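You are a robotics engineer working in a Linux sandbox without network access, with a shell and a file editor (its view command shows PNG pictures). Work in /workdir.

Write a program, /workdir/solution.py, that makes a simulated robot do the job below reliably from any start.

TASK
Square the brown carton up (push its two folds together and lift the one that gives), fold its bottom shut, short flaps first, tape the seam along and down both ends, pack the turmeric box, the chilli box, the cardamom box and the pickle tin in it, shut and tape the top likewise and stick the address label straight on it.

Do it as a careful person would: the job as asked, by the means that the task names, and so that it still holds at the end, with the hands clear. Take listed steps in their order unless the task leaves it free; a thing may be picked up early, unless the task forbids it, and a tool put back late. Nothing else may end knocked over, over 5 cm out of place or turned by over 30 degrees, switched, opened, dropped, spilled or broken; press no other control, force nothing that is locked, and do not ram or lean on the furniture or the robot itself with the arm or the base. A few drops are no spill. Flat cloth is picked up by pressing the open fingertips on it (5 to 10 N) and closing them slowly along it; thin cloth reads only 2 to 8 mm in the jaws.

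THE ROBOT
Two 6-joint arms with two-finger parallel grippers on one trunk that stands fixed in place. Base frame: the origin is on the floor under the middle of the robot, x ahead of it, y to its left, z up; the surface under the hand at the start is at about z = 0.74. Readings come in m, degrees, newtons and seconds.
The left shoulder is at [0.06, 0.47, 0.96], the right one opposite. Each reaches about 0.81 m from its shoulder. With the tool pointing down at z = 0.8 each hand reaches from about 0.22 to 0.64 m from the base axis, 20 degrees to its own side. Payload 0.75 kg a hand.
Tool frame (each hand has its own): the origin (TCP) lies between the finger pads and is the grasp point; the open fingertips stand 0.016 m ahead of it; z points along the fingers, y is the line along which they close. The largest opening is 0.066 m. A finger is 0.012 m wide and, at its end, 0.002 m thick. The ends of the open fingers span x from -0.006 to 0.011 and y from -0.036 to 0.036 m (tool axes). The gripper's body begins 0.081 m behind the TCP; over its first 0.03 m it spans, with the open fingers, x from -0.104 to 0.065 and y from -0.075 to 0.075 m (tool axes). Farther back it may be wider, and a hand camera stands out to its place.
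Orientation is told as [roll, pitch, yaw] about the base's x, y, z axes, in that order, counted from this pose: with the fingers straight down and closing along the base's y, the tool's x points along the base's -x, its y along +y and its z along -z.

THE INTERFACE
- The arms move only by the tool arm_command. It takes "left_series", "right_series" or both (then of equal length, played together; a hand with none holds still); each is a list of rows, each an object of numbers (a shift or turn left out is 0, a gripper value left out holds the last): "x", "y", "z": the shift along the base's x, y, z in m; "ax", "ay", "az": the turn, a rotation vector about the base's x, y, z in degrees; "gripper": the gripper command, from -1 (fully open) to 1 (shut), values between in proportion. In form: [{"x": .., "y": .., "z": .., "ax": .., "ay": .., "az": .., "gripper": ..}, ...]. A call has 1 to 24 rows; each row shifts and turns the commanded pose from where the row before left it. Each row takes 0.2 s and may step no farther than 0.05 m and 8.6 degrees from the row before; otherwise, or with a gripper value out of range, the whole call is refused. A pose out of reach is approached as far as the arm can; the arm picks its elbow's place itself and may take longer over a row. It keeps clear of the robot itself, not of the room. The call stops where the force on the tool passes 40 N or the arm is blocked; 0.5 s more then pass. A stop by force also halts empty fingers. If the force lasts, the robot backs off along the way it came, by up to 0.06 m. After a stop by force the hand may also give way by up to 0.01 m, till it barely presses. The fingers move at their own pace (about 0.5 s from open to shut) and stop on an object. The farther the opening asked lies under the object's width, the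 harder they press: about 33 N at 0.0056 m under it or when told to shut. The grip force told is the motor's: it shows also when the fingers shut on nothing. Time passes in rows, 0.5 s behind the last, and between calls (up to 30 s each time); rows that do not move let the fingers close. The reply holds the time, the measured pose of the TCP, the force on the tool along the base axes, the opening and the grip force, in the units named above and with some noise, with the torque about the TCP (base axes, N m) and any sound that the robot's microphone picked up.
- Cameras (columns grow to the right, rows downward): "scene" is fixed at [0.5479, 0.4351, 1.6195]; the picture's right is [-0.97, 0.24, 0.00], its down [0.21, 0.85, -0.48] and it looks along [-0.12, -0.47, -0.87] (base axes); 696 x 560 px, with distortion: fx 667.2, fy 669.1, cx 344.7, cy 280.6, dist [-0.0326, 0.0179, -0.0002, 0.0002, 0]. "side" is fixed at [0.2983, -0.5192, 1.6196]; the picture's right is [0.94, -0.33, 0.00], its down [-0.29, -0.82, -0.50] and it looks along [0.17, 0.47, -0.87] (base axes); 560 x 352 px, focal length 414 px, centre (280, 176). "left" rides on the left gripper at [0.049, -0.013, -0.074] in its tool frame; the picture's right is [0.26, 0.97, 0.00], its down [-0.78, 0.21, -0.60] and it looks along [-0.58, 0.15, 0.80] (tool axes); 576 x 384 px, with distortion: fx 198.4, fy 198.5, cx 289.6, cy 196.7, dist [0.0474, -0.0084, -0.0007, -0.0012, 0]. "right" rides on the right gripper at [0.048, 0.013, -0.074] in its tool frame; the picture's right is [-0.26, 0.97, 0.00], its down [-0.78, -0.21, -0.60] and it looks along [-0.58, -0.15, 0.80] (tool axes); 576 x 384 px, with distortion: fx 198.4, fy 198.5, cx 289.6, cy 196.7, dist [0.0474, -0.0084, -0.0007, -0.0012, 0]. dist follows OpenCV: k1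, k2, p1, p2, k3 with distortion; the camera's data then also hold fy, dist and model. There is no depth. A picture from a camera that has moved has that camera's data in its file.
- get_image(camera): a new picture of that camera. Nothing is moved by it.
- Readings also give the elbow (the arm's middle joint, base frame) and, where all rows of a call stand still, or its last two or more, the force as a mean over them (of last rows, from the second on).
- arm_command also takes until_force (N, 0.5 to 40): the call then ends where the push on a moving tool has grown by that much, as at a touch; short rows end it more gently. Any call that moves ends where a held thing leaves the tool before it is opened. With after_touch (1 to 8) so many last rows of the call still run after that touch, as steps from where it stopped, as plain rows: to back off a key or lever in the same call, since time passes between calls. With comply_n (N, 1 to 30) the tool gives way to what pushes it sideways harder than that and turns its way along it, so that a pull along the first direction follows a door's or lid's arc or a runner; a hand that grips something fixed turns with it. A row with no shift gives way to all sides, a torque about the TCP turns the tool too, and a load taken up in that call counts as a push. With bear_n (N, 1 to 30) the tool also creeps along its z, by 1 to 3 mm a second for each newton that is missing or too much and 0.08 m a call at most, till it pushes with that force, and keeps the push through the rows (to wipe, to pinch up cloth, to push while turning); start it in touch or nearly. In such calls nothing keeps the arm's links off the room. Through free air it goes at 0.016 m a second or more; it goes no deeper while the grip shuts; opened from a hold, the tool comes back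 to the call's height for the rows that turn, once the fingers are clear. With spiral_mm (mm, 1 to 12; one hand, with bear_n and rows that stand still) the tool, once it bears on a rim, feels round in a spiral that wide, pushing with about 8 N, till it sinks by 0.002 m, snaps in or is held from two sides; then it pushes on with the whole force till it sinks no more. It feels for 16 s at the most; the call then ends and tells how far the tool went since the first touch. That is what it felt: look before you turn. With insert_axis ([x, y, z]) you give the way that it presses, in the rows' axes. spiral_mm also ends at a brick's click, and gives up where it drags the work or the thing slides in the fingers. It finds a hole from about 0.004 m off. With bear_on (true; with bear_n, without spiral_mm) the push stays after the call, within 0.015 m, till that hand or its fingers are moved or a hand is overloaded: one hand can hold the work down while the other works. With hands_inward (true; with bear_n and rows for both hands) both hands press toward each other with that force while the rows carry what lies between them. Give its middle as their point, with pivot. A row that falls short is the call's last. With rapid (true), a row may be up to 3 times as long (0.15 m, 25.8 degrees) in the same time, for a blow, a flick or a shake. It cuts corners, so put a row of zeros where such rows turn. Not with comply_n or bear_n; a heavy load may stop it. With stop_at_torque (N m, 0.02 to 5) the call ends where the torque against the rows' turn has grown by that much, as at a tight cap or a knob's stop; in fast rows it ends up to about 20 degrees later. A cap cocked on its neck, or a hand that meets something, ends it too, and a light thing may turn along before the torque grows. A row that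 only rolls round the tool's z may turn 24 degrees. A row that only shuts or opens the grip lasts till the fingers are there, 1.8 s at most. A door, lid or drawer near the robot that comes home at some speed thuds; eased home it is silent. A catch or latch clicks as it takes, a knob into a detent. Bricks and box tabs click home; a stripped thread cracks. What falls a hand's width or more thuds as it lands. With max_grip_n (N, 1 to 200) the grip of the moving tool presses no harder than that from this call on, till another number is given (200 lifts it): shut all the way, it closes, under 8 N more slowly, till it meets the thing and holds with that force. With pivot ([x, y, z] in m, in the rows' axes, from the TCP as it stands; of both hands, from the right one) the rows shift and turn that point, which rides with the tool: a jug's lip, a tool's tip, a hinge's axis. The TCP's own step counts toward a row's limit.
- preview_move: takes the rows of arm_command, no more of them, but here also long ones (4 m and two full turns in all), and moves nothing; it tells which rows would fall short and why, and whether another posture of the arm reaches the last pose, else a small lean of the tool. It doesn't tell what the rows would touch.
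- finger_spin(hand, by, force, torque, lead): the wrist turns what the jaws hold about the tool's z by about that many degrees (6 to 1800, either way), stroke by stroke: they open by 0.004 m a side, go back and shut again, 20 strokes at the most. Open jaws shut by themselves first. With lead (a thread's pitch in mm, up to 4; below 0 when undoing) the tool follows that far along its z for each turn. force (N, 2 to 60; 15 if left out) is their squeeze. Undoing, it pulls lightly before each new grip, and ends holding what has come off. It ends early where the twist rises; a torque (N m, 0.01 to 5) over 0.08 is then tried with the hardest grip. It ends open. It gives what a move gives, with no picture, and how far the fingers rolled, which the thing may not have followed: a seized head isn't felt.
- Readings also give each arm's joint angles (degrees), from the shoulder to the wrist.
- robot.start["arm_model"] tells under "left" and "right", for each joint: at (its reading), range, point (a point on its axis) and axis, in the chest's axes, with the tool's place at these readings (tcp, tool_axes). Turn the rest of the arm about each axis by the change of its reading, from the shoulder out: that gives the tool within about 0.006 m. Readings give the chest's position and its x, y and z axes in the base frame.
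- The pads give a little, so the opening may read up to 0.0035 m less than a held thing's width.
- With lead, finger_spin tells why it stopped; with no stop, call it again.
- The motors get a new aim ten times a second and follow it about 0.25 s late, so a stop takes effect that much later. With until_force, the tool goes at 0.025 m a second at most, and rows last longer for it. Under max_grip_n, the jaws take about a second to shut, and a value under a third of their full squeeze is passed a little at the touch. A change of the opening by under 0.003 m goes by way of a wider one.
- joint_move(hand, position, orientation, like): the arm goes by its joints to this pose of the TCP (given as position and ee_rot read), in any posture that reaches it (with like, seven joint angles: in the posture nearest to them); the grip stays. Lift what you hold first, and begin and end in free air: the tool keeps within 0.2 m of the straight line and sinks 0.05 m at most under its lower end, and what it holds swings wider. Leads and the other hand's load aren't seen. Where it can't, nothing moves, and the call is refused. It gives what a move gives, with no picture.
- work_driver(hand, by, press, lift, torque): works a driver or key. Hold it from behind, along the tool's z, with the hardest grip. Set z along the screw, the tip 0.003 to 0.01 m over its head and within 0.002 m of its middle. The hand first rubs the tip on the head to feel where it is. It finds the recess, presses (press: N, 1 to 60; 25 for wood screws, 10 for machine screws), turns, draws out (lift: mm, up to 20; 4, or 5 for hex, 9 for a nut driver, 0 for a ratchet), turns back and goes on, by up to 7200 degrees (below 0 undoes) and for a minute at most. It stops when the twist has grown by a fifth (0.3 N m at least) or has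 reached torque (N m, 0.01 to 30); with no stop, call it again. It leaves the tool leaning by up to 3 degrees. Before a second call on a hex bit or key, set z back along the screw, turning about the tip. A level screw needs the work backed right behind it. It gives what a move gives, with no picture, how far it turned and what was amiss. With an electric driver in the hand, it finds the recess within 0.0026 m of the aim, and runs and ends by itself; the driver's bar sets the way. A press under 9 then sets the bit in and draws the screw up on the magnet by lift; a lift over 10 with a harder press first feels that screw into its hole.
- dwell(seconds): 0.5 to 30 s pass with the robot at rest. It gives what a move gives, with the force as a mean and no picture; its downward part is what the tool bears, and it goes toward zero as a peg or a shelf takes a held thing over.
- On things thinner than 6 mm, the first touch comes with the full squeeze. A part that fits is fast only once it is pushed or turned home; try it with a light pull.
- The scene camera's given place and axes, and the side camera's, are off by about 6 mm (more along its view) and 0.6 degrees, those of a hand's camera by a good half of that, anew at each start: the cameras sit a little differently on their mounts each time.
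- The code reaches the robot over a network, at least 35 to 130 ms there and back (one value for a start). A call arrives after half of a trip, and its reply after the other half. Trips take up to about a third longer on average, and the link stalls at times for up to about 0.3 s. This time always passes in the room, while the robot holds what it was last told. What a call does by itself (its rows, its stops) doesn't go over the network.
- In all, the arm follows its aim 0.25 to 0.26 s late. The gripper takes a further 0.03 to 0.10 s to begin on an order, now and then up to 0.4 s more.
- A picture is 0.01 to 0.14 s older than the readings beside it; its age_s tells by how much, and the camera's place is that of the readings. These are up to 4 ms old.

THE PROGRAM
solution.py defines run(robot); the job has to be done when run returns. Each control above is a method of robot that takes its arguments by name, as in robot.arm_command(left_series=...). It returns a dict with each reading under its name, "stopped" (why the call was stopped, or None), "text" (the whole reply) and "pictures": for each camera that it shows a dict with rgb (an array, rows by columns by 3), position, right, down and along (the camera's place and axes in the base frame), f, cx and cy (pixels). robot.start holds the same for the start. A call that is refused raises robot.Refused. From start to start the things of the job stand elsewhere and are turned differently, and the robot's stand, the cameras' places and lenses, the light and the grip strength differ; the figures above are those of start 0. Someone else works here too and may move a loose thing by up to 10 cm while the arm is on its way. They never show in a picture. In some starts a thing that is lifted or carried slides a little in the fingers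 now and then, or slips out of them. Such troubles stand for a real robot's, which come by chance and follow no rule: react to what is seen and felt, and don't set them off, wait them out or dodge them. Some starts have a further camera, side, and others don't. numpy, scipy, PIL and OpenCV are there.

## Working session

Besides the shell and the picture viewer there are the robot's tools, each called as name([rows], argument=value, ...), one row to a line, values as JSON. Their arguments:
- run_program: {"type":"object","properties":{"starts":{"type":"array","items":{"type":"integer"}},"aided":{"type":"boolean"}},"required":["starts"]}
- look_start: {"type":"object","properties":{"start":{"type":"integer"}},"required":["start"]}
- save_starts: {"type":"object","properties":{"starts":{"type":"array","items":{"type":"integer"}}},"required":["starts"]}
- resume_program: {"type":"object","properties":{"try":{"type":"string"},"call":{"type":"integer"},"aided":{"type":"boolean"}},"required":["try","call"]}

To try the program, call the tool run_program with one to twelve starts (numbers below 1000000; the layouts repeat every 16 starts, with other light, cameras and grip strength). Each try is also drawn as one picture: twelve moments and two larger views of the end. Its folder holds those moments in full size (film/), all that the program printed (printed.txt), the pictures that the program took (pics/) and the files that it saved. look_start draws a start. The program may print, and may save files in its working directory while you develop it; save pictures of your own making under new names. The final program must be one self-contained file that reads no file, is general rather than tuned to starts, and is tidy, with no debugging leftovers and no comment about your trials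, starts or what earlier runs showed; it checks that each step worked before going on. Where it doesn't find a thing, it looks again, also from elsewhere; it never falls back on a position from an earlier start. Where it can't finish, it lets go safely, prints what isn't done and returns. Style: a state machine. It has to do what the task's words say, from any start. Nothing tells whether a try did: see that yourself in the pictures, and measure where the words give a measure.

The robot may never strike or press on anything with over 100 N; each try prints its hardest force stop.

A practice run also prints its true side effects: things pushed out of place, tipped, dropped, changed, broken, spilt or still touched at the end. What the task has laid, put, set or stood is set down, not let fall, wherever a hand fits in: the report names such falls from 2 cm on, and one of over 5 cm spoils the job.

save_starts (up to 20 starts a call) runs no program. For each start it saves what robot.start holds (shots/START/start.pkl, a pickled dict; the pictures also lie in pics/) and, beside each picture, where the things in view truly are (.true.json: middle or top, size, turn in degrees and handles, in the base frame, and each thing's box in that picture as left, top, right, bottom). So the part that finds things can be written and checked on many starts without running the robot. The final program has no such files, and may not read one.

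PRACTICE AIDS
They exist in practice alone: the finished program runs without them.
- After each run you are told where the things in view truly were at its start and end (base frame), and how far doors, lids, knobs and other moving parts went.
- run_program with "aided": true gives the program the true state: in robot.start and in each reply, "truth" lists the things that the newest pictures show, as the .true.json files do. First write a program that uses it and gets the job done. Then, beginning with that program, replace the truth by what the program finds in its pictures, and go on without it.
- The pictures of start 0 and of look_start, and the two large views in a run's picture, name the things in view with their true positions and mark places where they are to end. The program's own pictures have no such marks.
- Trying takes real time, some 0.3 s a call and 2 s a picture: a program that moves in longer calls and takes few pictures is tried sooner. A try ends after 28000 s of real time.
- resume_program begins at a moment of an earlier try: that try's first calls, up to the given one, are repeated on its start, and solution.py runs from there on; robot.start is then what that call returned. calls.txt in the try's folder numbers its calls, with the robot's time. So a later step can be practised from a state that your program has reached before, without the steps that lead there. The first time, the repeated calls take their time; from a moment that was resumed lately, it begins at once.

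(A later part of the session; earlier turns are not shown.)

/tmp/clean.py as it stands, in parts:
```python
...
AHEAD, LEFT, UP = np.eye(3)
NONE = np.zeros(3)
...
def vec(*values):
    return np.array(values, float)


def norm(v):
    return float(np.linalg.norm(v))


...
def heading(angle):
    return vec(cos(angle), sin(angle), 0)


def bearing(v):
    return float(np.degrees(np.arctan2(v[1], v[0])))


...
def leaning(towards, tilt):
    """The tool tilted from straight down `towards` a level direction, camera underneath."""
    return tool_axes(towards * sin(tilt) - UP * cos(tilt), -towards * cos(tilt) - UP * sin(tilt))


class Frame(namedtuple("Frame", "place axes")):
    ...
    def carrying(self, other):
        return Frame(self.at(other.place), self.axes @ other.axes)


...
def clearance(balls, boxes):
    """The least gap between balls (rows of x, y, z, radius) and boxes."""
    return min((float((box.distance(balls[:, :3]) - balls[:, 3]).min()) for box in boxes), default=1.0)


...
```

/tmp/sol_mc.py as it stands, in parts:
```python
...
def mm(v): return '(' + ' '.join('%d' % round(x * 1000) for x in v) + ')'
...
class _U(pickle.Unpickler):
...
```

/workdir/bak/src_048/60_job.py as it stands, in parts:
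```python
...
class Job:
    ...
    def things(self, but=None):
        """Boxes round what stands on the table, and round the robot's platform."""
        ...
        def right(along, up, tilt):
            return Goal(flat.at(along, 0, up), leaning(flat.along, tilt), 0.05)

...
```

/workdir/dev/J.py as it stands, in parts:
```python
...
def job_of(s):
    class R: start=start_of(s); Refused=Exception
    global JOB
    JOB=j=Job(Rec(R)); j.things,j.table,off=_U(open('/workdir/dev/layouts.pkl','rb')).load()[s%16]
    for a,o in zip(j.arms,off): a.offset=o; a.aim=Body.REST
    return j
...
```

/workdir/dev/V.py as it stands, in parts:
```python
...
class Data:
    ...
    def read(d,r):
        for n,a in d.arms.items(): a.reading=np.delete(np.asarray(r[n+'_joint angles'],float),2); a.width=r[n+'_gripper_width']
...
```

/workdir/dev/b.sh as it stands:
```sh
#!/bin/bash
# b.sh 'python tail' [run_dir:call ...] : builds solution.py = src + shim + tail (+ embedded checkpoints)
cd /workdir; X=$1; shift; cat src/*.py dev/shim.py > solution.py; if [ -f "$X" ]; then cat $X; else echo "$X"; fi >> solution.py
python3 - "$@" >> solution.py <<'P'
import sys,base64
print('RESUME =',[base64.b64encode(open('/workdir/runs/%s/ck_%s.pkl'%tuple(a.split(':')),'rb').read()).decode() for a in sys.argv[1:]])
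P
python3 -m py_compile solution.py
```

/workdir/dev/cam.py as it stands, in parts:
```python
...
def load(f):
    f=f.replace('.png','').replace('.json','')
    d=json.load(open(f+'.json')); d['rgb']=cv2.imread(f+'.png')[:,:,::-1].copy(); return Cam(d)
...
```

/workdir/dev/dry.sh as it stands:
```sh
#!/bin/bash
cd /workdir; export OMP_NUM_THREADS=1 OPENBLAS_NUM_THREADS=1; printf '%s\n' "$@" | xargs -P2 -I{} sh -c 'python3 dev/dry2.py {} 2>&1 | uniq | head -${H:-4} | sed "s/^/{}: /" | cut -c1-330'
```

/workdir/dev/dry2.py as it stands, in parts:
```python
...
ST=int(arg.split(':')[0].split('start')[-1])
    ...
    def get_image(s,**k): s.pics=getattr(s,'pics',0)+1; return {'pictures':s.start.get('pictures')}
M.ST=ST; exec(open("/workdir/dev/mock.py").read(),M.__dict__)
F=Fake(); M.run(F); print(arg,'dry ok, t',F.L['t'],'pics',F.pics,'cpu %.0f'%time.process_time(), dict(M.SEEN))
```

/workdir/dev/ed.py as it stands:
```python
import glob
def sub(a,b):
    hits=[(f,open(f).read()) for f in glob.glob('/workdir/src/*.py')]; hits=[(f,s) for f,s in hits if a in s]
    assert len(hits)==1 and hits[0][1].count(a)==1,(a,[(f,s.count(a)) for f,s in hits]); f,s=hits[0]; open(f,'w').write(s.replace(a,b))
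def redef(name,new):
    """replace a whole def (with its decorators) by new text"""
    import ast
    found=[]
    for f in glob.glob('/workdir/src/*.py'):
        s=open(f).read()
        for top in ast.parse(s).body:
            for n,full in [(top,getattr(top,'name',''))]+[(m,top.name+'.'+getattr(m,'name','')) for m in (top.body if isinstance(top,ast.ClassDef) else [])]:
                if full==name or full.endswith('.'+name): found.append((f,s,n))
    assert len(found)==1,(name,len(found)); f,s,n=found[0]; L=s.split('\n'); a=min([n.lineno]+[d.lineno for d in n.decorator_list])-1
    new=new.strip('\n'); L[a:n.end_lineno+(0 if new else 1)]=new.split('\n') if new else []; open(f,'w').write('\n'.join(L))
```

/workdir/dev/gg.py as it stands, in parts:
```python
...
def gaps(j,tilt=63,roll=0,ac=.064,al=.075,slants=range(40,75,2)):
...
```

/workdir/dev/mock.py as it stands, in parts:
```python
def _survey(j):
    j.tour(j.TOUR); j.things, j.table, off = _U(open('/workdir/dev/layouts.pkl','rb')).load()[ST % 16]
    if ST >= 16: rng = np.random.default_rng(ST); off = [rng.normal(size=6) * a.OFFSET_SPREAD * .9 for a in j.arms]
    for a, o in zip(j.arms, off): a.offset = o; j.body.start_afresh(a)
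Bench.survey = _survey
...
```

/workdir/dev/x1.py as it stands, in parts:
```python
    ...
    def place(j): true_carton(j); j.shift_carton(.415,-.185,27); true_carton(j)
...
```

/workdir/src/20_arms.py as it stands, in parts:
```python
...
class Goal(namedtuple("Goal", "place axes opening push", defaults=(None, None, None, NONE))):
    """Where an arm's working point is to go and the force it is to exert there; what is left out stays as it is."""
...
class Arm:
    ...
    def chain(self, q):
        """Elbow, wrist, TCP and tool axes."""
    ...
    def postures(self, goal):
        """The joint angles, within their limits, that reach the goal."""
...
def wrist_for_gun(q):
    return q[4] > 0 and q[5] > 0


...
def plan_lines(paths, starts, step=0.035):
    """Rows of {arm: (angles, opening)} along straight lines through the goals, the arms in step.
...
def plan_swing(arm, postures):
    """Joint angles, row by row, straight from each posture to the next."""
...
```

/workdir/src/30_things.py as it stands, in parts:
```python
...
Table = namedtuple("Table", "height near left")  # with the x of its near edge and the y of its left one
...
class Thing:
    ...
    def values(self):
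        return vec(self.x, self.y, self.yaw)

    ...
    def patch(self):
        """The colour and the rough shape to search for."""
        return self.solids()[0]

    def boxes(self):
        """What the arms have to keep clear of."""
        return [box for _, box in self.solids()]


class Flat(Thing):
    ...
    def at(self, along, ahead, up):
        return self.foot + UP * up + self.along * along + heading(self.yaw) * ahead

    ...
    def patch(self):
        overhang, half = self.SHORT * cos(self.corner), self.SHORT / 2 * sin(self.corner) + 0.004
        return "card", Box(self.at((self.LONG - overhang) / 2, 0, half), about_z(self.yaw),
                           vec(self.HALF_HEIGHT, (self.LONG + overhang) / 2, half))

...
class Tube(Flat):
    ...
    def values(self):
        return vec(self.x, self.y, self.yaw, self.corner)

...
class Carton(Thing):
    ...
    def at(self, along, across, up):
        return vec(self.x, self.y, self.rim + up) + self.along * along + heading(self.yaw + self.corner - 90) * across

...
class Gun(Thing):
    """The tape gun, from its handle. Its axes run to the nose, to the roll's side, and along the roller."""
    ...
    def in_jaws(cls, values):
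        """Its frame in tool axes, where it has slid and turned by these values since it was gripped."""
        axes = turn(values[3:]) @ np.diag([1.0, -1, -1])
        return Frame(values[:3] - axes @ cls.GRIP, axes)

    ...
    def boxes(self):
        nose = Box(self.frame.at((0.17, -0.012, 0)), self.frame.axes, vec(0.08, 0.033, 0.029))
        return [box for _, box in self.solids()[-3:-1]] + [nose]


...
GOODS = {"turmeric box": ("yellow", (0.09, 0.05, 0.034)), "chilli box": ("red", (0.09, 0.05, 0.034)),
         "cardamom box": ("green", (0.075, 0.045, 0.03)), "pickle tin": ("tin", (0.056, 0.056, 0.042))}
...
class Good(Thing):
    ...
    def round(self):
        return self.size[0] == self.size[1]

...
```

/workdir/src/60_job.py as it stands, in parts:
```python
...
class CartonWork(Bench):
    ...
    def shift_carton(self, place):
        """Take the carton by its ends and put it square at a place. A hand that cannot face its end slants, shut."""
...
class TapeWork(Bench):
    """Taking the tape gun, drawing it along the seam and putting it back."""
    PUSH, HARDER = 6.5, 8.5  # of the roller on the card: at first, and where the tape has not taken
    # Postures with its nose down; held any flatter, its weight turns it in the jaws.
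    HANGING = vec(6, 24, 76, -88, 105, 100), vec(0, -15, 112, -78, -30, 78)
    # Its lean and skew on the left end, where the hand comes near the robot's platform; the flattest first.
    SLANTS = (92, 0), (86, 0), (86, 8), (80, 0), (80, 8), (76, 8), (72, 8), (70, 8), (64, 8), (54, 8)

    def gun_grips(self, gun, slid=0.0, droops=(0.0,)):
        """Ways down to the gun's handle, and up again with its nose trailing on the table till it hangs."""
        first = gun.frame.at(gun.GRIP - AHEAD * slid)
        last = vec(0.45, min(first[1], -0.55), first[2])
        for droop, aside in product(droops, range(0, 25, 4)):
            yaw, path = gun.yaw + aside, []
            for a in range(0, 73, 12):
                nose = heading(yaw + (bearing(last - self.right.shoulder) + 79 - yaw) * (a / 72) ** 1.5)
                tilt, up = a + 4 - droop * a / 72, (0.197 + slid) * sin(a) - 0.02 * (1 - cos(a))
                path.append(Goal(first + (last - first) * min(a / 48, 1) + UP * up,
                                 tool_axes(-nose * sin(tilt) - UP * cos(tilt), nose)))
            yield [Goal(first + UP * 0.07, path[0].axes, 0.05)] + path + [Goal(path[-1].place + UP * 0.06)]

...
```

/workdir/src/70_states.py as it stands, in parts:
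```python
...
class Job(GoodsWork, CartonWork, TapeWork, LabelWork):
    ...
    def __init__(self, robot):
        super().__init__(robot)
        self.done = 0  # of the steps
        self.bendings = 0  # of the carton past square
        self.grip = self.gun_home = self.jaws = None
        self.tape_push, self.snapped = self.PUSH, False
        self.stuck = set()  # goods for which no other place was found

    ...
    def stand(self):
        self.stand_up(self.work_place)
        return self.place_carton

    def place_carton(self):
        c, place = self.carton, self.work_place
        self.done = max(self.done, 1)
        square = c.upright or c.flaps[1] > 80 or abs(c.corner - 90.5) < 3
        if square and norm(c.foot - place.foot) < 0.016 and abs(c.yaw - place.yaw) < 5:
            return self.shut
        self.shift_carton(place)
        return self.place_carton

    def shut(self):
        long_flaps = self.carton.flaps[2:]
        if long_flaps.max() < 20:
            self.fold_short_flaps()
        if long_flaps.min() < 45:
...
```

```bash
cd /workdir && cat > /tmp/q.py <<'E'
exec(open('/workdir/dev/J.py').read())
def show(q,t):
    F=Frame(*a.chain(q)[2:]).carrying(Gun.in_jaws(np.zeros(6))); ax=a.chain(q)[3]
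    print(t,np.round(q),'hub',mm(F.at(Gun.HUB)),'nose h %d'%(1000*(F.at(Gun.ROLLER)[2]-.752)),'roll side %d'%bearing(F.axes[:,1]),'pitch %d roll %d'%(np.degrees(np.arcsin(-ax[2,2])),np.degrees(np.arcsin(ax[2,1]))),'wrist',mm(a.chain(q)[1]))
for s in (8,0):
  j=job_of(s); a=j.right; a.offset*=0; g=j.things['gun']; a.point=NONE
  for hd,x,y,pitch in ((-55,.54,-.6,10),(-40,.55,-.58,10)):
    path=next(j.gun_grips(g)); q=[p for p in a.postures(path[0]) if wrist_for_gun(p)][0]
    q=plan_lines({a:path},{a:q},.02)[-1][a][0]
    rows=[r[a][0] for r in plan_lines({a:[Goal(vec(x,y,path[-1].place[2]),leaning(heading(hd),90-pitch))]},{a:q},.02)]
    print(s,hd,len(rows))
    for q in rows[::4]+rows[-1:]: show(q,'turn')
    R=plan_swing(a,[rows[-1],j.HANGING[1]])
    for q in R[::2]+R[-1:]: show(q,'s1')
E
python3 /tmp/q.py
```

```text
8 -55 11
turn [ -0.  35.  80. -64. 109. 123.] hub (448 -606 917) nose h 64 roll side 151 pitch 13 roll 0 wrist (552 -472 1044)
turn [  5.  27.  95. -75.  90. 124.] hub (467 -599 916) nose h 63 roll side 176 pitch 12 roll 0 wrist (502 -430 1039)
turn [  6.  20. 109. -92.  71. 128.] hub (491 -597 916) nose h 62 roll side -157 pitch 10 roll 0 wrist (449 -427 1034)
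turn [   5.   17.  115. -103.   61.  132.] hub (506 -597 916) nose h 61 roll side -145 pitch 9 roll 0 wrist (427 -439 1032)
s1 [   5.   15.  114. -101.   55.  128.] hub (510 -588 919) nose h 66 roll side -141 pitch 13 roll 0 wrist (425 -441 1046)
s1 [  4.  10. 114. -98.  43. 121.] hub (517 -565 930) nose h 81 roll side -132 pitch 19 roll 1 wrist (419 -446 1074)
s1 [  3.   6. 114. -95.  31. 114.] hub (524 -540 948) nose h 104 roll side -121 pitch 23 roll 3 wrist (411 -450 1102)
s1 [  3.   2. 113. -91.  18. 107.] hub (531 -513 973) nose h 133 roll side -110 pitch 23 roll 6 wrist (400 -455 1129)
s1 [  2.  -2. 113. -88.   6. 100.] hub (535 -484 1006) nose h 167 roll side -98 pitch 20 roll 8 wrist (388 -459 1156)
s1 [  1.  -7. 113. -85.  -6.  92.] hub (536 -455 1046) nose h 204 roll side -85 pitch 15 roll 9 wrist (373 -463 1181)
s1 [  1. -11. 112. -81. -18.  85.] hub (530 -425 1092) nose h 245 roll side -72 pitch 8 roll 6 wrist (356 -467 1206)
s1 [  0. -15. 112. -78. -30.  78.] hub (517 -396 1143) nose h 289 roll side -60 pitch 0 roll 1 wrist (338 -470 1229)
s1 [  0. -15. 112. -78. -30.  78.] hub (517 -396 1143) nose h 289 roll side -60 pitch 0 roll 1 wrist (338 -470 1229)
8 -40 13
turn [ -0.  35.  81. -64. 109. 123.] hub (448 -605 917) nose h 64 roll side 151 pitch 13 roll 0 wrist (551 -471 1045)
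turn [  6.  26.  96. -75.  90. 124.] hub (464 -595 916) nose h 64 roll side 177 pitch 12 roll 0 wrist (496 -426 1040)
turn [  7.  18. 111. -92.  70. 129.] hub (487 -589 916) nose h 62 roll side -156 pitch 11 roll 0 wrist (440 -421 1036)
turn [   3.   13.  121. -119.   50.  140.] hub (517 -586 916) nose h 61 roll side -130 pitch 9 roll 0 wrist (399 -454 1032)
turn [   3.   13.  121. -119.   50.  140.] hub (517 -586 916) nose h 61 roll side -130 pitch 9 roll 0 wrist (399 -454 1032)
s1 [   3.   11.  121. -117.   45.  136.] hub (515 -578 919) nose h 65 roll side -127 pitch 13 roll 0 wrist (399 -455 1045)
s1 [   2.    7.  119. -111.   34.  128.] hub (515 -559 929) nose h 79 roll side -121 pitch 19 roll 0 wrist (397 -457 1072)
s1 [   2.    3.  118. -106.   23.  120.] hub (517 -536 945) nose h 100 roll side -113 pitch 22 roll 2 wrist (393 -459 1099)
s1 [   1.   -0.  117. -100.   13.  111.] hub (521 -510 969) nose h 127 roll side -104 pitch 23 roll 4 wrist (386 -462 1126)
s1 [  1.  -4. 116. -95.   2. 103.] hub (524 -482 1001) nose h 160 roll side -93 pitch 21 roll 7 wrist (377 -464 1152)
s1 [  1.  -8. 114. -89.  -9.  95.] hub (526 -453 1040) nose h 198 roll side -82 pitch 16 roll 7 wrist (366 -466 1178)
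s1 [  0. -11. 113. -84. -19.  86.] hub (525 -424 1088) nose h 240 roll side -71 pitch 9 roll 6 wrist (353 -468 1204)
s1 [  0. -15. 112. -78. -30.  78.] hub (517 -396 1143) nose h 289 roll side -60 pitch 0 roll 1 wrist (338 -470 1229)
s1 [  0. -15. 112. -78. -30.  78.] hub (517 -396 1143) nose h 289 roll side -60 pitch 0 roll 1 wrist (338 -470 1229)
0 -55 9
turn [ 13.  30.  89. -63. 107. 127.] hub (442 -523 915) nose h 62 roll side 163 pitch 13 roll 0 wrist (514 -369 1042)
turn [ 12.  23. 103. -79.  85. 126.] hub (471 -558 914) nose h 61 roll side -170 pitch 11 roll 0 wrist (468 -385 1036)
turn [   5.   17.  115. -103.   61.  132.] hub (506 -597 914) nose h 59 roll side -145 pitch 9 roll 0 wrist (427 -439 1030)
turn [   5.   17.  115. -103.   61.  132.] hub (506 -597 914) nose h 59 roll side -145 pitch 9 roll 0 wrist (427 -439 1030)
s1 [   5.   15.  115. -102.   55.  129.] hub (510 -588 917) nose h 64 roll side -141 pitch 13 roll 0 wrist (425 -441 1044)
s1 [  4.  11. 114. -98.  43. 122.] hub (517 -565 928) nose h 79 roll side -132 pitch 19 roll 1 wrist (419 -446 1073)
s1 [  3.   6. 114. -95.  31. 114.] hub (524 -540 946) nose h 103 roll side -121 pitch 23 roll 3 wrist (411 -450 1101)
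s1 [  3.   2. 113. -91.  19. 107.] hub (531 -513 972) nose h 132 roll side -110 pitch 23 roll 6 wrist (401 -455 1128)
s1 [  2.  -2. 113. -88.   6. 100.] hub (535 -484 1005) nose h 166 roll side -98 pitch 20 roll 8 wrist (388 -459 1155)
s1 [  1.  -6. 113. -85.  -6.  93.] hub (536 -455 1045) nose h 203 roll side -85 pitch 15 roll 9 wrist (373 -463 1181)
s1 [  1. -11. 112. -81. -18.  85.] hub (530 -425 1091) nose h 244 roll side -72 pitch 8 roll 6 wrist (356 -467 1205)
s1 [  0. -15. 112. -78. -30.  78.] hub (517 -396 1143) nose h 289 roll side -60 pitch 0 roll 1 wrist (338 -470 1229)
s1 [  0. -15. 112. -78. -30.  78.] hub (517 -396 1143) nose h 289 roll side -60 pitch 0 roll 1 wrist (338 -470 1229)
0 -40 11
turn [ 13.  30.  89. -63. 107. 127.] hub (441 -520 915) nose h 62 roll side 164 pitch 13 roll 0 wrist (512 -366 1042)
turn [ 14.  22. 104. -78.  85. 127.] hub (466 -544 914) nose h 61 roll side -169 pitch 12 roll 0 wrist (460 -372 1037)
turn [   8.   15.  117. -102.   62.  133.] hub (498 -572 914) nose h 60 roll side -143 pitch 10 roll 0 wrist (414 -418 1032)
turn [   3.   13.  121. -120.   50.  141.] hub (517 -586 914) nose h 59 roll side -129 pitch 9 roll 0 wrist (399 -454 1030)
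s1 [   3.   11.  121. -117.   45.  137.] hub (515 -579 917) nose h 63 roll side -127 pitch 13 roll 0 wrist (399 -455 1043)
s1 [   2.    7.  120. -111.   34.  128.] hub (515 -559 927) nose h 77 roll side -121 pitch 19 roll 0 wrist (397 -457 1070)
s1 [   2.    4.  118. -106.   24.  120.] hub (517 -536 944) nose h 99 roll side -113 pitch 23 roll 2 wrist (393 -459 1097)
s1 [   1.   -0.  117. -100.   13.  111.] hub (520 -510 968) nose h 126 roll side -104 pitch 23 roll 4 wrist (386 -462 1125)
s1 [  1.  -4. 116. -95.   2. 103.] hub (524 -482 1000) nose h 159 roll side -93 pitch 21 roll 7 wrist (378 -464 1151)
s1 [  1.  -8. 115. -89.  -9.  95.] hub (526 -453 1040) nose h 197 roll side -82 pitch 16 roll 7 wrist (366 -466 1178)
s1 [  0. -11. 113. -84. -19.  86.] hub (525 -424 1088) nose h 240 roll side -71 pitch 9 roll 6 wrist (353 -468 1204)
s1 [  0. -15. 112. -78. -30.  78.] hub (517 -396 1143) nose h 289 roll side -60 pitch 0 roll 1 wrist (338 -470 1229)
s1 [  0. -15. 112. -78. -30.  78.] hub (517 -396 1143) nose h 289 roll side -60 pitch 0 roll 1 wrist (338 -470 1229)
```

```bash
cd /workdir && cat > /tmp/q.py <<'E'
exec(open('/workdir/dev/J.py').read())
for s in range(16):
    j=job_of(s); n=round(j.table.near/.05)*.05; l=round((j.table.left-.03)/.05)*.05+.03
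    T=list(j.things.items()); gaps=[]
    for i,(k,t) in enumerate(T):
        P=np.array([(*b.at(vec(u,v,0))[:2],.745,0) for b in t.boxes() for u in np.linspace(-1,1,9) for v in np.linspace(-1,1,9) if b.sides==4 or u*u+v*v<=1])
        for k2,t2 in T[i+1:]:
            g=clearance(P,[b._replace(middle=vec(*b.middle[:2],.745)) for b in t2.boxes()])
            gaps.append((round(1000*g),k[:4]+'-'+k2[:4]))
    print('%2d'%s,'%d %d'%(n*1000,l*1000),' '.join('%s(%3d %4d)'%(k[:3],1000*(t.x-n),1000*(t.y-l)) for k,t in T),sorted(gaps)[:3])
E
python3 /tmp/q.py
```

```text
 0 250 430 car(204 -634) fee(327 -266) gun(120 -969) tur( 74 -321) chi(133 -200) car(214 -329) pic(236 -169) [(22, 'feed-card'), (23, 'cart-card'), (30, 'chil-pick')]
 1 300 330 car(159 -676) fee(278 -285) gun(210 -948) tur( 80 -101) chi( 88 -254) car(237 -102) pic( 84 -373) [(18, 'cart-gun'), (38, 'cart-pick'), (51, 'chil-pick')]
 2 300 330 car(198 -633) fee(318 -263) gun(117 -968) tur( 53 -335) chi(102 -179) car(204 -308) pic(213 -116) [(27, 'cart-turm'), (35, 'feed-card'), (44, 'cart-card')]
 3 250 480 car(262 -609) fee(295 -258) gun(169 -998) tur( 73 -368) chi(134 -167) car(168 -298) pic(374 -133) [(3, 'cart-turm'), (37, 'cart-card'), (40, 'feed-pick')]
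 4 350 380 car(157 -684) fee(307 -231) gun(177 -1037) tur( 96 -358) chi( 88 -221) car(197 -350) pic(159  -86) [(32, 'turm-card'), (40, 'cart-gun'), (54, 'cart-turm')]
 5 300 330 car(216 -666) fee(320 -268) gun(113 -971) tur(116 -346) chi( 62 -190) car(201 -226) pic(280 -132) [(19, 'feed-card'), (21, 'cart-turm'), (28, 'cart-gun')]
 6 300 480 car(175 -673) fee(297 -187) gun( 93 -978) tur( 78 -337) chi(101 -174) car(227 -342) pic(202 -168) [(4, 'feed-pick'), (37, 'cart-gun'), (48, 'cart-card')]
 7 300 330 car(183 -654) fee(281 -164) gun(178 -976) tur( 99  -86) chi( 75 -198) car(103 -304) pic(260 -344) [(24, 'turm-chil'), (52, 'cart-pick'), (57, 'cart-card')]
 8 250 330 car(216 -658) fee(322 -305) gun(239 -974) tur( 78 -281) chi( 72 -155) car(212 -343) pic(233 -168) [(24, 'feed-card'), (30, 'cart-card'), (45, 'turm-chil')]
 9 250 280 car(238 -633) fee(334 -279) gun(177 -978) tur( 83 -273) chi(118  -77) car(214 -286) pic(243 -186) [(22, 'feed-card'), (35, 'feed-pick'), (37, 'card-pick')]
10 250 380 car(161 -664) fee(370 -272) gun(163 -1003) tur( 73 -338) chi(113  -95) car(231 -324) pic( 89 -207) [(38, 'chil-pick'), (46, 'cart-card'), (50, 'cart-turm')]
11 250 430 car(192 -631) fee(310 -261) gun(112 -967) tur( 30 -326) chi(210 -270) car(215 -128) pic(111 -109) [(0, 'feed-chil'), (26, 'cart-turm'), (37, 'card-pick')]
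12 250 280 car(190 -636) fee(311 -267) gun(107 -971) tur( 81 -339) chi(122 -227) car(217 -350) pic(143 -115) [(6, 'cart-card'), (15, 'feed-card'), (22, 'cart-turm')]
13 300 430 car(166 -680) fee(287 -290) gun(180 -1032) tur( 52 -309) chi( 81 -180) car(180 -380) pic(254 -129) [(26, 'cart-card'), (31, 'feed-card'), (51, 'cart-gun')]
14 250 330 car(234 -647) fee(373 -274) gun(130 -1027) tur(126 -305) chi( 97 -170) car(233 -242) pic(274 -114) [(44, 'feed-card'), (49, 'turm-chil'), (65, 'card-pick')]
15 300 430 car(125 -670) fee(289 -173) gun(116 -967) tur( 80 -354) chi( 87 -187) car(258 -314) pic(193 -151) [(12, 'feed-pick'), (39, 'chil-pick'), (41, 'feed-card')]
```

```bash
cd /workdir && python3 - <<'E'
s=open('dev/mock.py').read()
s=s.replace('''    for a, o in zip(j.arms, off)''','''    if ST >= 1000: j.things, j.table = _layout(rng)
    for a, o in zip(j.arms, off)''',1)
s='''def _layout(rng):
    LAY = _U(open('/workdir/dev/layouts.pkl','rb')).load()
    near = rng.choice([.25, .3, .35], p=[.47, .43, .1]); left = rng.choice([.28, .33, .38, .43, .48], p=[.14, .32, .16, .24, .14])
    def pts(t): return np.array([(*b.at(vec(u, v, 0))[:2], .745, 0) for b in ([t.patch()[1]] if isinstance(t, Flat) else t.boxes()) for u in np.linspace(-1, 1, 11) for v in np.linspace(-1, 1, 11) if b.sides == 4 or u * u + v * v <= 1])
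    while 1:
        T = {}; slots = list(GOODS)
        if rng.random() < .35: rng.shuffle(slots)
        for name, slot in zip(['carton', 'feeder', 'gun', *GOODS], ['carton', 'feeder', 'gun', *slots]):
            for _ in range(6):
                th, tb, _ = LAY[rng.integers(16)]; t = th[slot]
                t = replace(th[name], x=t.x - tb.near + near + rng.normal() * .012, y=t.y - tb.left + left + rng.normal() * .012, table=.74, yaw=rng.uniform(0, 180) if name in GOODS else t.yaw + rng.normal() * 2.5)
                P = pts(t)
                if P[:, 0].min() > near - (.03 if name == 'carton' else 0) and clearance(P, [b._replace(middle=vec(*b.middle[:2], .745)) for o in T.values() for b in ([o.patch()[1]] if isinstance(o, Flat) else o.boxes())]) > rng.uniform(.004, .025): T[name] = t; break
            else: break
        else: return T, Table(.74, near, left)
'''+s
open('dev/mock.py','w').write(s)
exec(open('/workdir/dev/ed.py').read())
sub('''        self.bendings = 0  # of the carton past square
''','''        self.bendings = 0  # of the carton past square
        self.shiftings = 0  # of the carton to its work place
''')
redef('place_carton','''
    def place_carton(self):
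        """Each try that leaves the carton a little off widens what is accepted."""
        c, place, leeway = self.carton, self.work_place, 1 + self.shiftings / 6
        self.done = max(self.done, 1)
        square = c.upright or c.flaps[1] > 80 or abs(c.corner - 90.5) < 3 * leeway
        if square and norm(c.foot - place.foot) < 0.016 * leeway and abs(c.yaw - place.yaw) < 5 * leeway:
            self.shiftings = 0
            return self.shut
        self.shiftings += 1
        self.shift_carton(place)
        return self.place_carton
''')
sub("vec(6, 24, 76, -88, 105, 100), vec(0, -15","vec(3, 4, 94, -83, 38, 89), vec(0, -15")
sub('''        """Ways down to the gun's handle, and up again with its nose trailing on the table till it hangs."""''',
'''        """Ways down to the gun's handle, and up again with its nose trailing on the table till it hangs.

        Last, while it is low, it turns its heavy side away from the table's edge.
        """''')
sub('''            yield [Goal(first + UP * 0.07, path[0].axes, 0.05)] + path + [Goal(path[-1].place + UP * 0.06)]''',
'''            hanging = Goal(path[-1].place + UP * 0.06)
            turned = Goal(hanging.place + AHEAD * 0.05, leaning(heading(bearing(last - self.right.shoulder) - 28), 80 - droop))
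            yield [Goal(first + UP * 0.07, path[0].axes, 0.05), *path, hanging, turned]''')
sub('''        last = vec(0.45, min(first[1], -0.55), first[2])
''','''        last = vec(0.45, min(first[1], -0.55), first[2])
        outwards = bearing(last - self.right.shoulder)
''')
sub("(bearing(last - self.right.shoulder) + 79 - yaw)","(outwards + 79 - yaw)")
sub("heading(bearing(last - self.right.shoulder) - 28)","heading(outwards - 28)")
E
dev/b.sh /tmp/std.txt; cat > /tmp/q.py <<'E'
exec(open('/workdir/dev/J.py').read())
def show(q,t):
    F=Frame(*a.chain(q)[2:]).carrying(Gun.in_jaws(np.zeros(6))); ax=a.chain(q)[3]
    print(t,np.round(q),'hub',mm(F.at(Gun.HUB)),'nose',mm(F.at(Gun.ROLLER)-UP*.752),'roll side %d'%bearing(F.axes[:,1]),'pitch %d roll %d'%(np.degrees(np.arcsin(-ax[2,2])),np.degrees(np.arcsin(ax[2,1]))))
for s in (12,0):
    j=job_of(s); a=j.right; a.offset*=0; g=j.things['gun']; a.point=NONE
    path=next(j.gun_grips(g)); q=[p for p in a.postures(path[0]) if wrist_for_gun(p)][0]
    rows=[r[a][0] for r in plan_lines({a:path},{a:q},.02)]
    for q in rows[-13::4]: show(q,'turn')
    R=plan_swing(a,[rows[-1],j.HANGING[0]])
    for q in R: show(q,'s1')
E
python3 /tmp/q.py; time (H=4 dev/dry.sh $(seq 1000 1047) | grep -v "is done\|dry ok" | cut -c1-150)
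```

```text
turn [ -7.  42.  73. -62. 112. 124.] hub (447 -646 892) nose (508 -664 40) roll side 140 pitch 14 roll 0
turn [ -4.  32.  88. -71.  97. 123.] hub (448 -651 912) nose (512 -649 59) roll side 160 pitch 12 roll 0
turn [ -3.  21. 107. -87.  75. 128.] hub (454 -663 911) nose (511 -636 58) roll side -173 pitch 11 roll 0
turn [  -8.   13.  122. -115.   54.  140.] hub (466 -680 911) nose (505 -632 57) roll side -146 pitch 9 roll 0
s1 [  -7.   11.  118. -110.   52.  132.] hub (482 -670 932) nose (519 -621 78) roll side -145 pitch 10 roll 0
s1 [  -5.   10.  114. -106.   50.  125.] hub (498 -657 955) nose (531 -607 100) roll side -143 pitch 11 roll 0
s1 [  -4.    9.  110. -101.   47.  118.] hub (513 -643 979) nose (543 -591 125) roll side -140 pitch 11 roll -1
s1 [ -2.   8. 106. -97.  45. 111.] hub (527 -627 1005) nose (555 -573 151) roll side -137 pitch 12 roll -1
s1 [ -0.   6. 102. -92.  43. 103.] hub (541 -610 1033) nose (565 -554 179) roll side -133 pitch 12 roll 0
s1 [  1.   5.  98. -88.  40.  96.] hub (553 -592 1063) nose (574 -534 209) roll side -129 pitch 11 roll 0
s1 [  3.   4.  94. -83.  38.  89.] hub (563 -573 1096) nose (581 -515 241) roll side -125 pitch 10 roll 0
turn [ 12.  33.  87. -59. 111. 130.] hub (436 -515 900) nose (500 -514 48) roll side 157 pitch 14 roll 0
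turn [ 16.  25.  99. -69.  97. 128.] hub (439 -523 915) nose (500 -503 62) roll side 177 pitch 12 roll 0
turn [ 16.  15. 117. -87.  77. 131.] hub (449 -539 914) nose (496 -496 61) roll side -156 pitch 11 roll 0
turn [   9.    6.  132. -116.   55.  142.] hub (467 -557 914) nose (490 -500 60) roll side -129 pitch 10 roll 0
s1 [   8.    6.  126. -111.   53.  133.] hub (484 -561 937) nose (507 -505 82) roll side -130 pitch 10 roll 0
s1 [   7.    5.  119. -105.   50.  125.] hub (502 -565 963) nose (523 -509 108) roll side -131 pitch 11 roll -1
s1 [   6.    5.  113. -100.   47.  116.] hub (518 -567 991) nose (539 -510 137) roll side -131 pitch 12 roll -1
s1 [  5.   5. 107. -94.  44. 107.] hub (534 -569 1022) nose (554 -511 168) roll side -129 pitch 12 roll -1
s1 [  4.   4. 100. -89.  41.  98.] hub (549 -571 1057) nose (568 -513 203) roll side -127 pitch 11 roll 0
s1 [  3.   4.  94. -83.  38.  89.] hub (563 -573 1096) nose (581 -515 241) roll side -125 pitch 10 roll 0
real	3m49.562s
user	7m17.579s
sys	0m6.863s
```

```bash
cd /workdir && for s in 1000 1001 1002 1003; do sed -n 2,9p /tmp/dry/$s/log.txt | cut -c1-48 | tr '\n' ' ' | tr -s ' '; tail -1 /tmp/dry/$s/log.txt; done; cat /tmp/dry/10[0-4]?/log.txt | grep "!!\|near \|XX" | sed 's/ -\?[0-9]*$//' | cut -c1-50 | sort | uniq -c | sort -rn | head -20; cat /tmp/dry/10[0-4]?/log.txt | grep "  near " | sort -k3 -n | head -8; for s in $(seq 1000 1047); do grep squaring_site /tmp/dry/$s/log.txt | tail -1 | grep -v "\[\]" | sed "s/^/$s/"; done; awk 'length>120{print FILENAME": "$0}' src/*.py
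```

```text
 table (740 250 480) [array([-0.4, -0.3, 0.9, carton Flat (401 -199) yaw -2.8 feeder Feeder (576 243) yaw 27.8 gun Gun (383 -533) yaw 28.3 turmeric box Good (301 160) yaw 100.6 chilli box Good (391 323) yaw 169.3 cardamom box Good (466 122) yaw 68.3 pickle tin Good (404 395) yaw 148.3 == END call 541 t 854.2
 table (740 300 330) [array([ 1.1, -0.1, -0.6, carton Flat (492 -342) yaw 9.4 feeder Feeder (582 60) yaw 0.8 gun Gun (532 -648) yaw -0.7 turmeric box Good (383 70) yaw 98.6 chilli box Good (385 181) yaw 63.5 cardamom box Good (543 206) yaw 157.8 pickle tin Good (670 204) yaw 169.0 == END call 560 t 882.8
 table (740 250 480) [array([ 0.1, -0.9, 0.7, carton Flat (439 -155) yaw 0.3 feeder Feeder (538 220) yaw -2.6 gun Gun (365 -509) yaw 10.6 turmeric box Good (481 339) yaw 62.5 chilli box Good (347 199) yaw 83.3 cardamom box Good (339 282) yaw 24.6 pickle tin Good (416 385) yaw 176.7 == END call 561 t 868.0
 table (740 300 480) [array([-1.2, -0.1, -0.8, carton Flat (492 -152) yaw -2.2 feeder Feeder (558 200) yaw -2.9 gun Gun (464 -558) yaw 28.5 turmeric box Good (400 397) yaw 93.4 chilli box Good (372 286) yaw 106.7 cardamom box Good (422 180) yaw 173.5 pickle tin Good (489 293) yaw 148.5 == END call 548 t 856.2
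     97   near tape_left_end
     48   near stick_label
  near stick_label -26
  near stick_label -25
  near stick_label -25
  near stick_label -25
  near stick_label -22
  near stick_label -22
  near stick_label -22
  near stick_label -22
```

```bash
cd /workdir && ls && ls runs | tail -5 && wc -l src/*.py && diff <(cat src/*.py) bak/solution_077.py
```

```text
__pycache__
bak
dev
pics
runs
shots
solution.py
src
start0
v
077_start109
077_start110
077_start111
077_start112
078_start104
   143 src/10_geometry.py
   420 src/20_arms.py
   319 src/30_things.py
   307 src/40_sight.py
   160 src/50_bench.py
   807 src/60_job.py
   230 src/70_states.py
  2386 total
1784c1784
<     HANGING = vec(3, 4, 94, -83, 38, 89), vec(0, -15, 112, -78, -30, 78)
---
>     HANGING = vec(6, 24, 76, -88, 105, 100), vec(0, -15, 112, -78, -30, 78)
1789,1792c1789
<         """Ways down to the gun's handle, and up again with its nose trailing on the table till it hangs.
< 
<         Last, while it is low, it turns its heavy side away from the table's edge.
<         """
---
>         """Ways down to the gun's handle, and up again with its nose trailing on the table till it hangs."""
1795d1791
<         outwards = bearing(last - self.right.shoulder)
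1799c1795
<                 nose = heading(yaw + (outwards + 79 - yaw) * (a / 72) ** 1.5)
---
>                 nose = heading(yaw + (bearing(last - self.right.shoulder) + 79 - yaw) * (a / 72) ** 1.5)
1803,1805c1799
<             hanging = Goal(path[-1].place + UP * 0.06)
<             turned = Goal(hanging.place + AHEAD * 0.05, leaning(heading(outwards - 28), 80 - droop))
<             yield [Goal(first + UP * 0.07, path[0].axes, 0.05), *path, hanging, turned]
---
>             yield [Goal(first + UP * 0.07, path[0].axes, 0.05)] + path + [Goal(path[-1].place + UP * 0.06)]
2168d2161
<         self.shiftings = 0  # of the carton to its work place
2215,2216c2208
<         """Each try that leaves the carton a little off widens what is accepted."""
<         c, place, leeway = self.carton, self.work_place, 1 + self.shiftings / 6
---
>         c, place = self.carton, self.work_place
2218,2220c2210,2211
<         square = c.upright or c.flaps[1] > 80 or abs(c.corner - 90.5) < 3 * leeway
<         if square and norm(c.foot - place.foot) < 0.016 * leeway and abs(c.yaw - place.yaw) < 5 * leeway:
<             self.shiftings = 0
---
>         square = c.upright or c.flaps[1] > 80 or abs(c.corner - 90.5) < 3
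>         if square and norm(c.foot - place.foot) < 0.016 and abs(c.yaw - place.yaw) < 5:
2222d2212
<         self.shiftings += 1
```

```bash
cd /workdir && cat src/*.py > solution.py && python3 -c "import ast;ast.parse(open('solution.py').read())" && cp solution.py bak/solution_079.py && cp -r src bak/src_079 && wc solution.py
```

```text
  2386  13895 116839 solution.py
```

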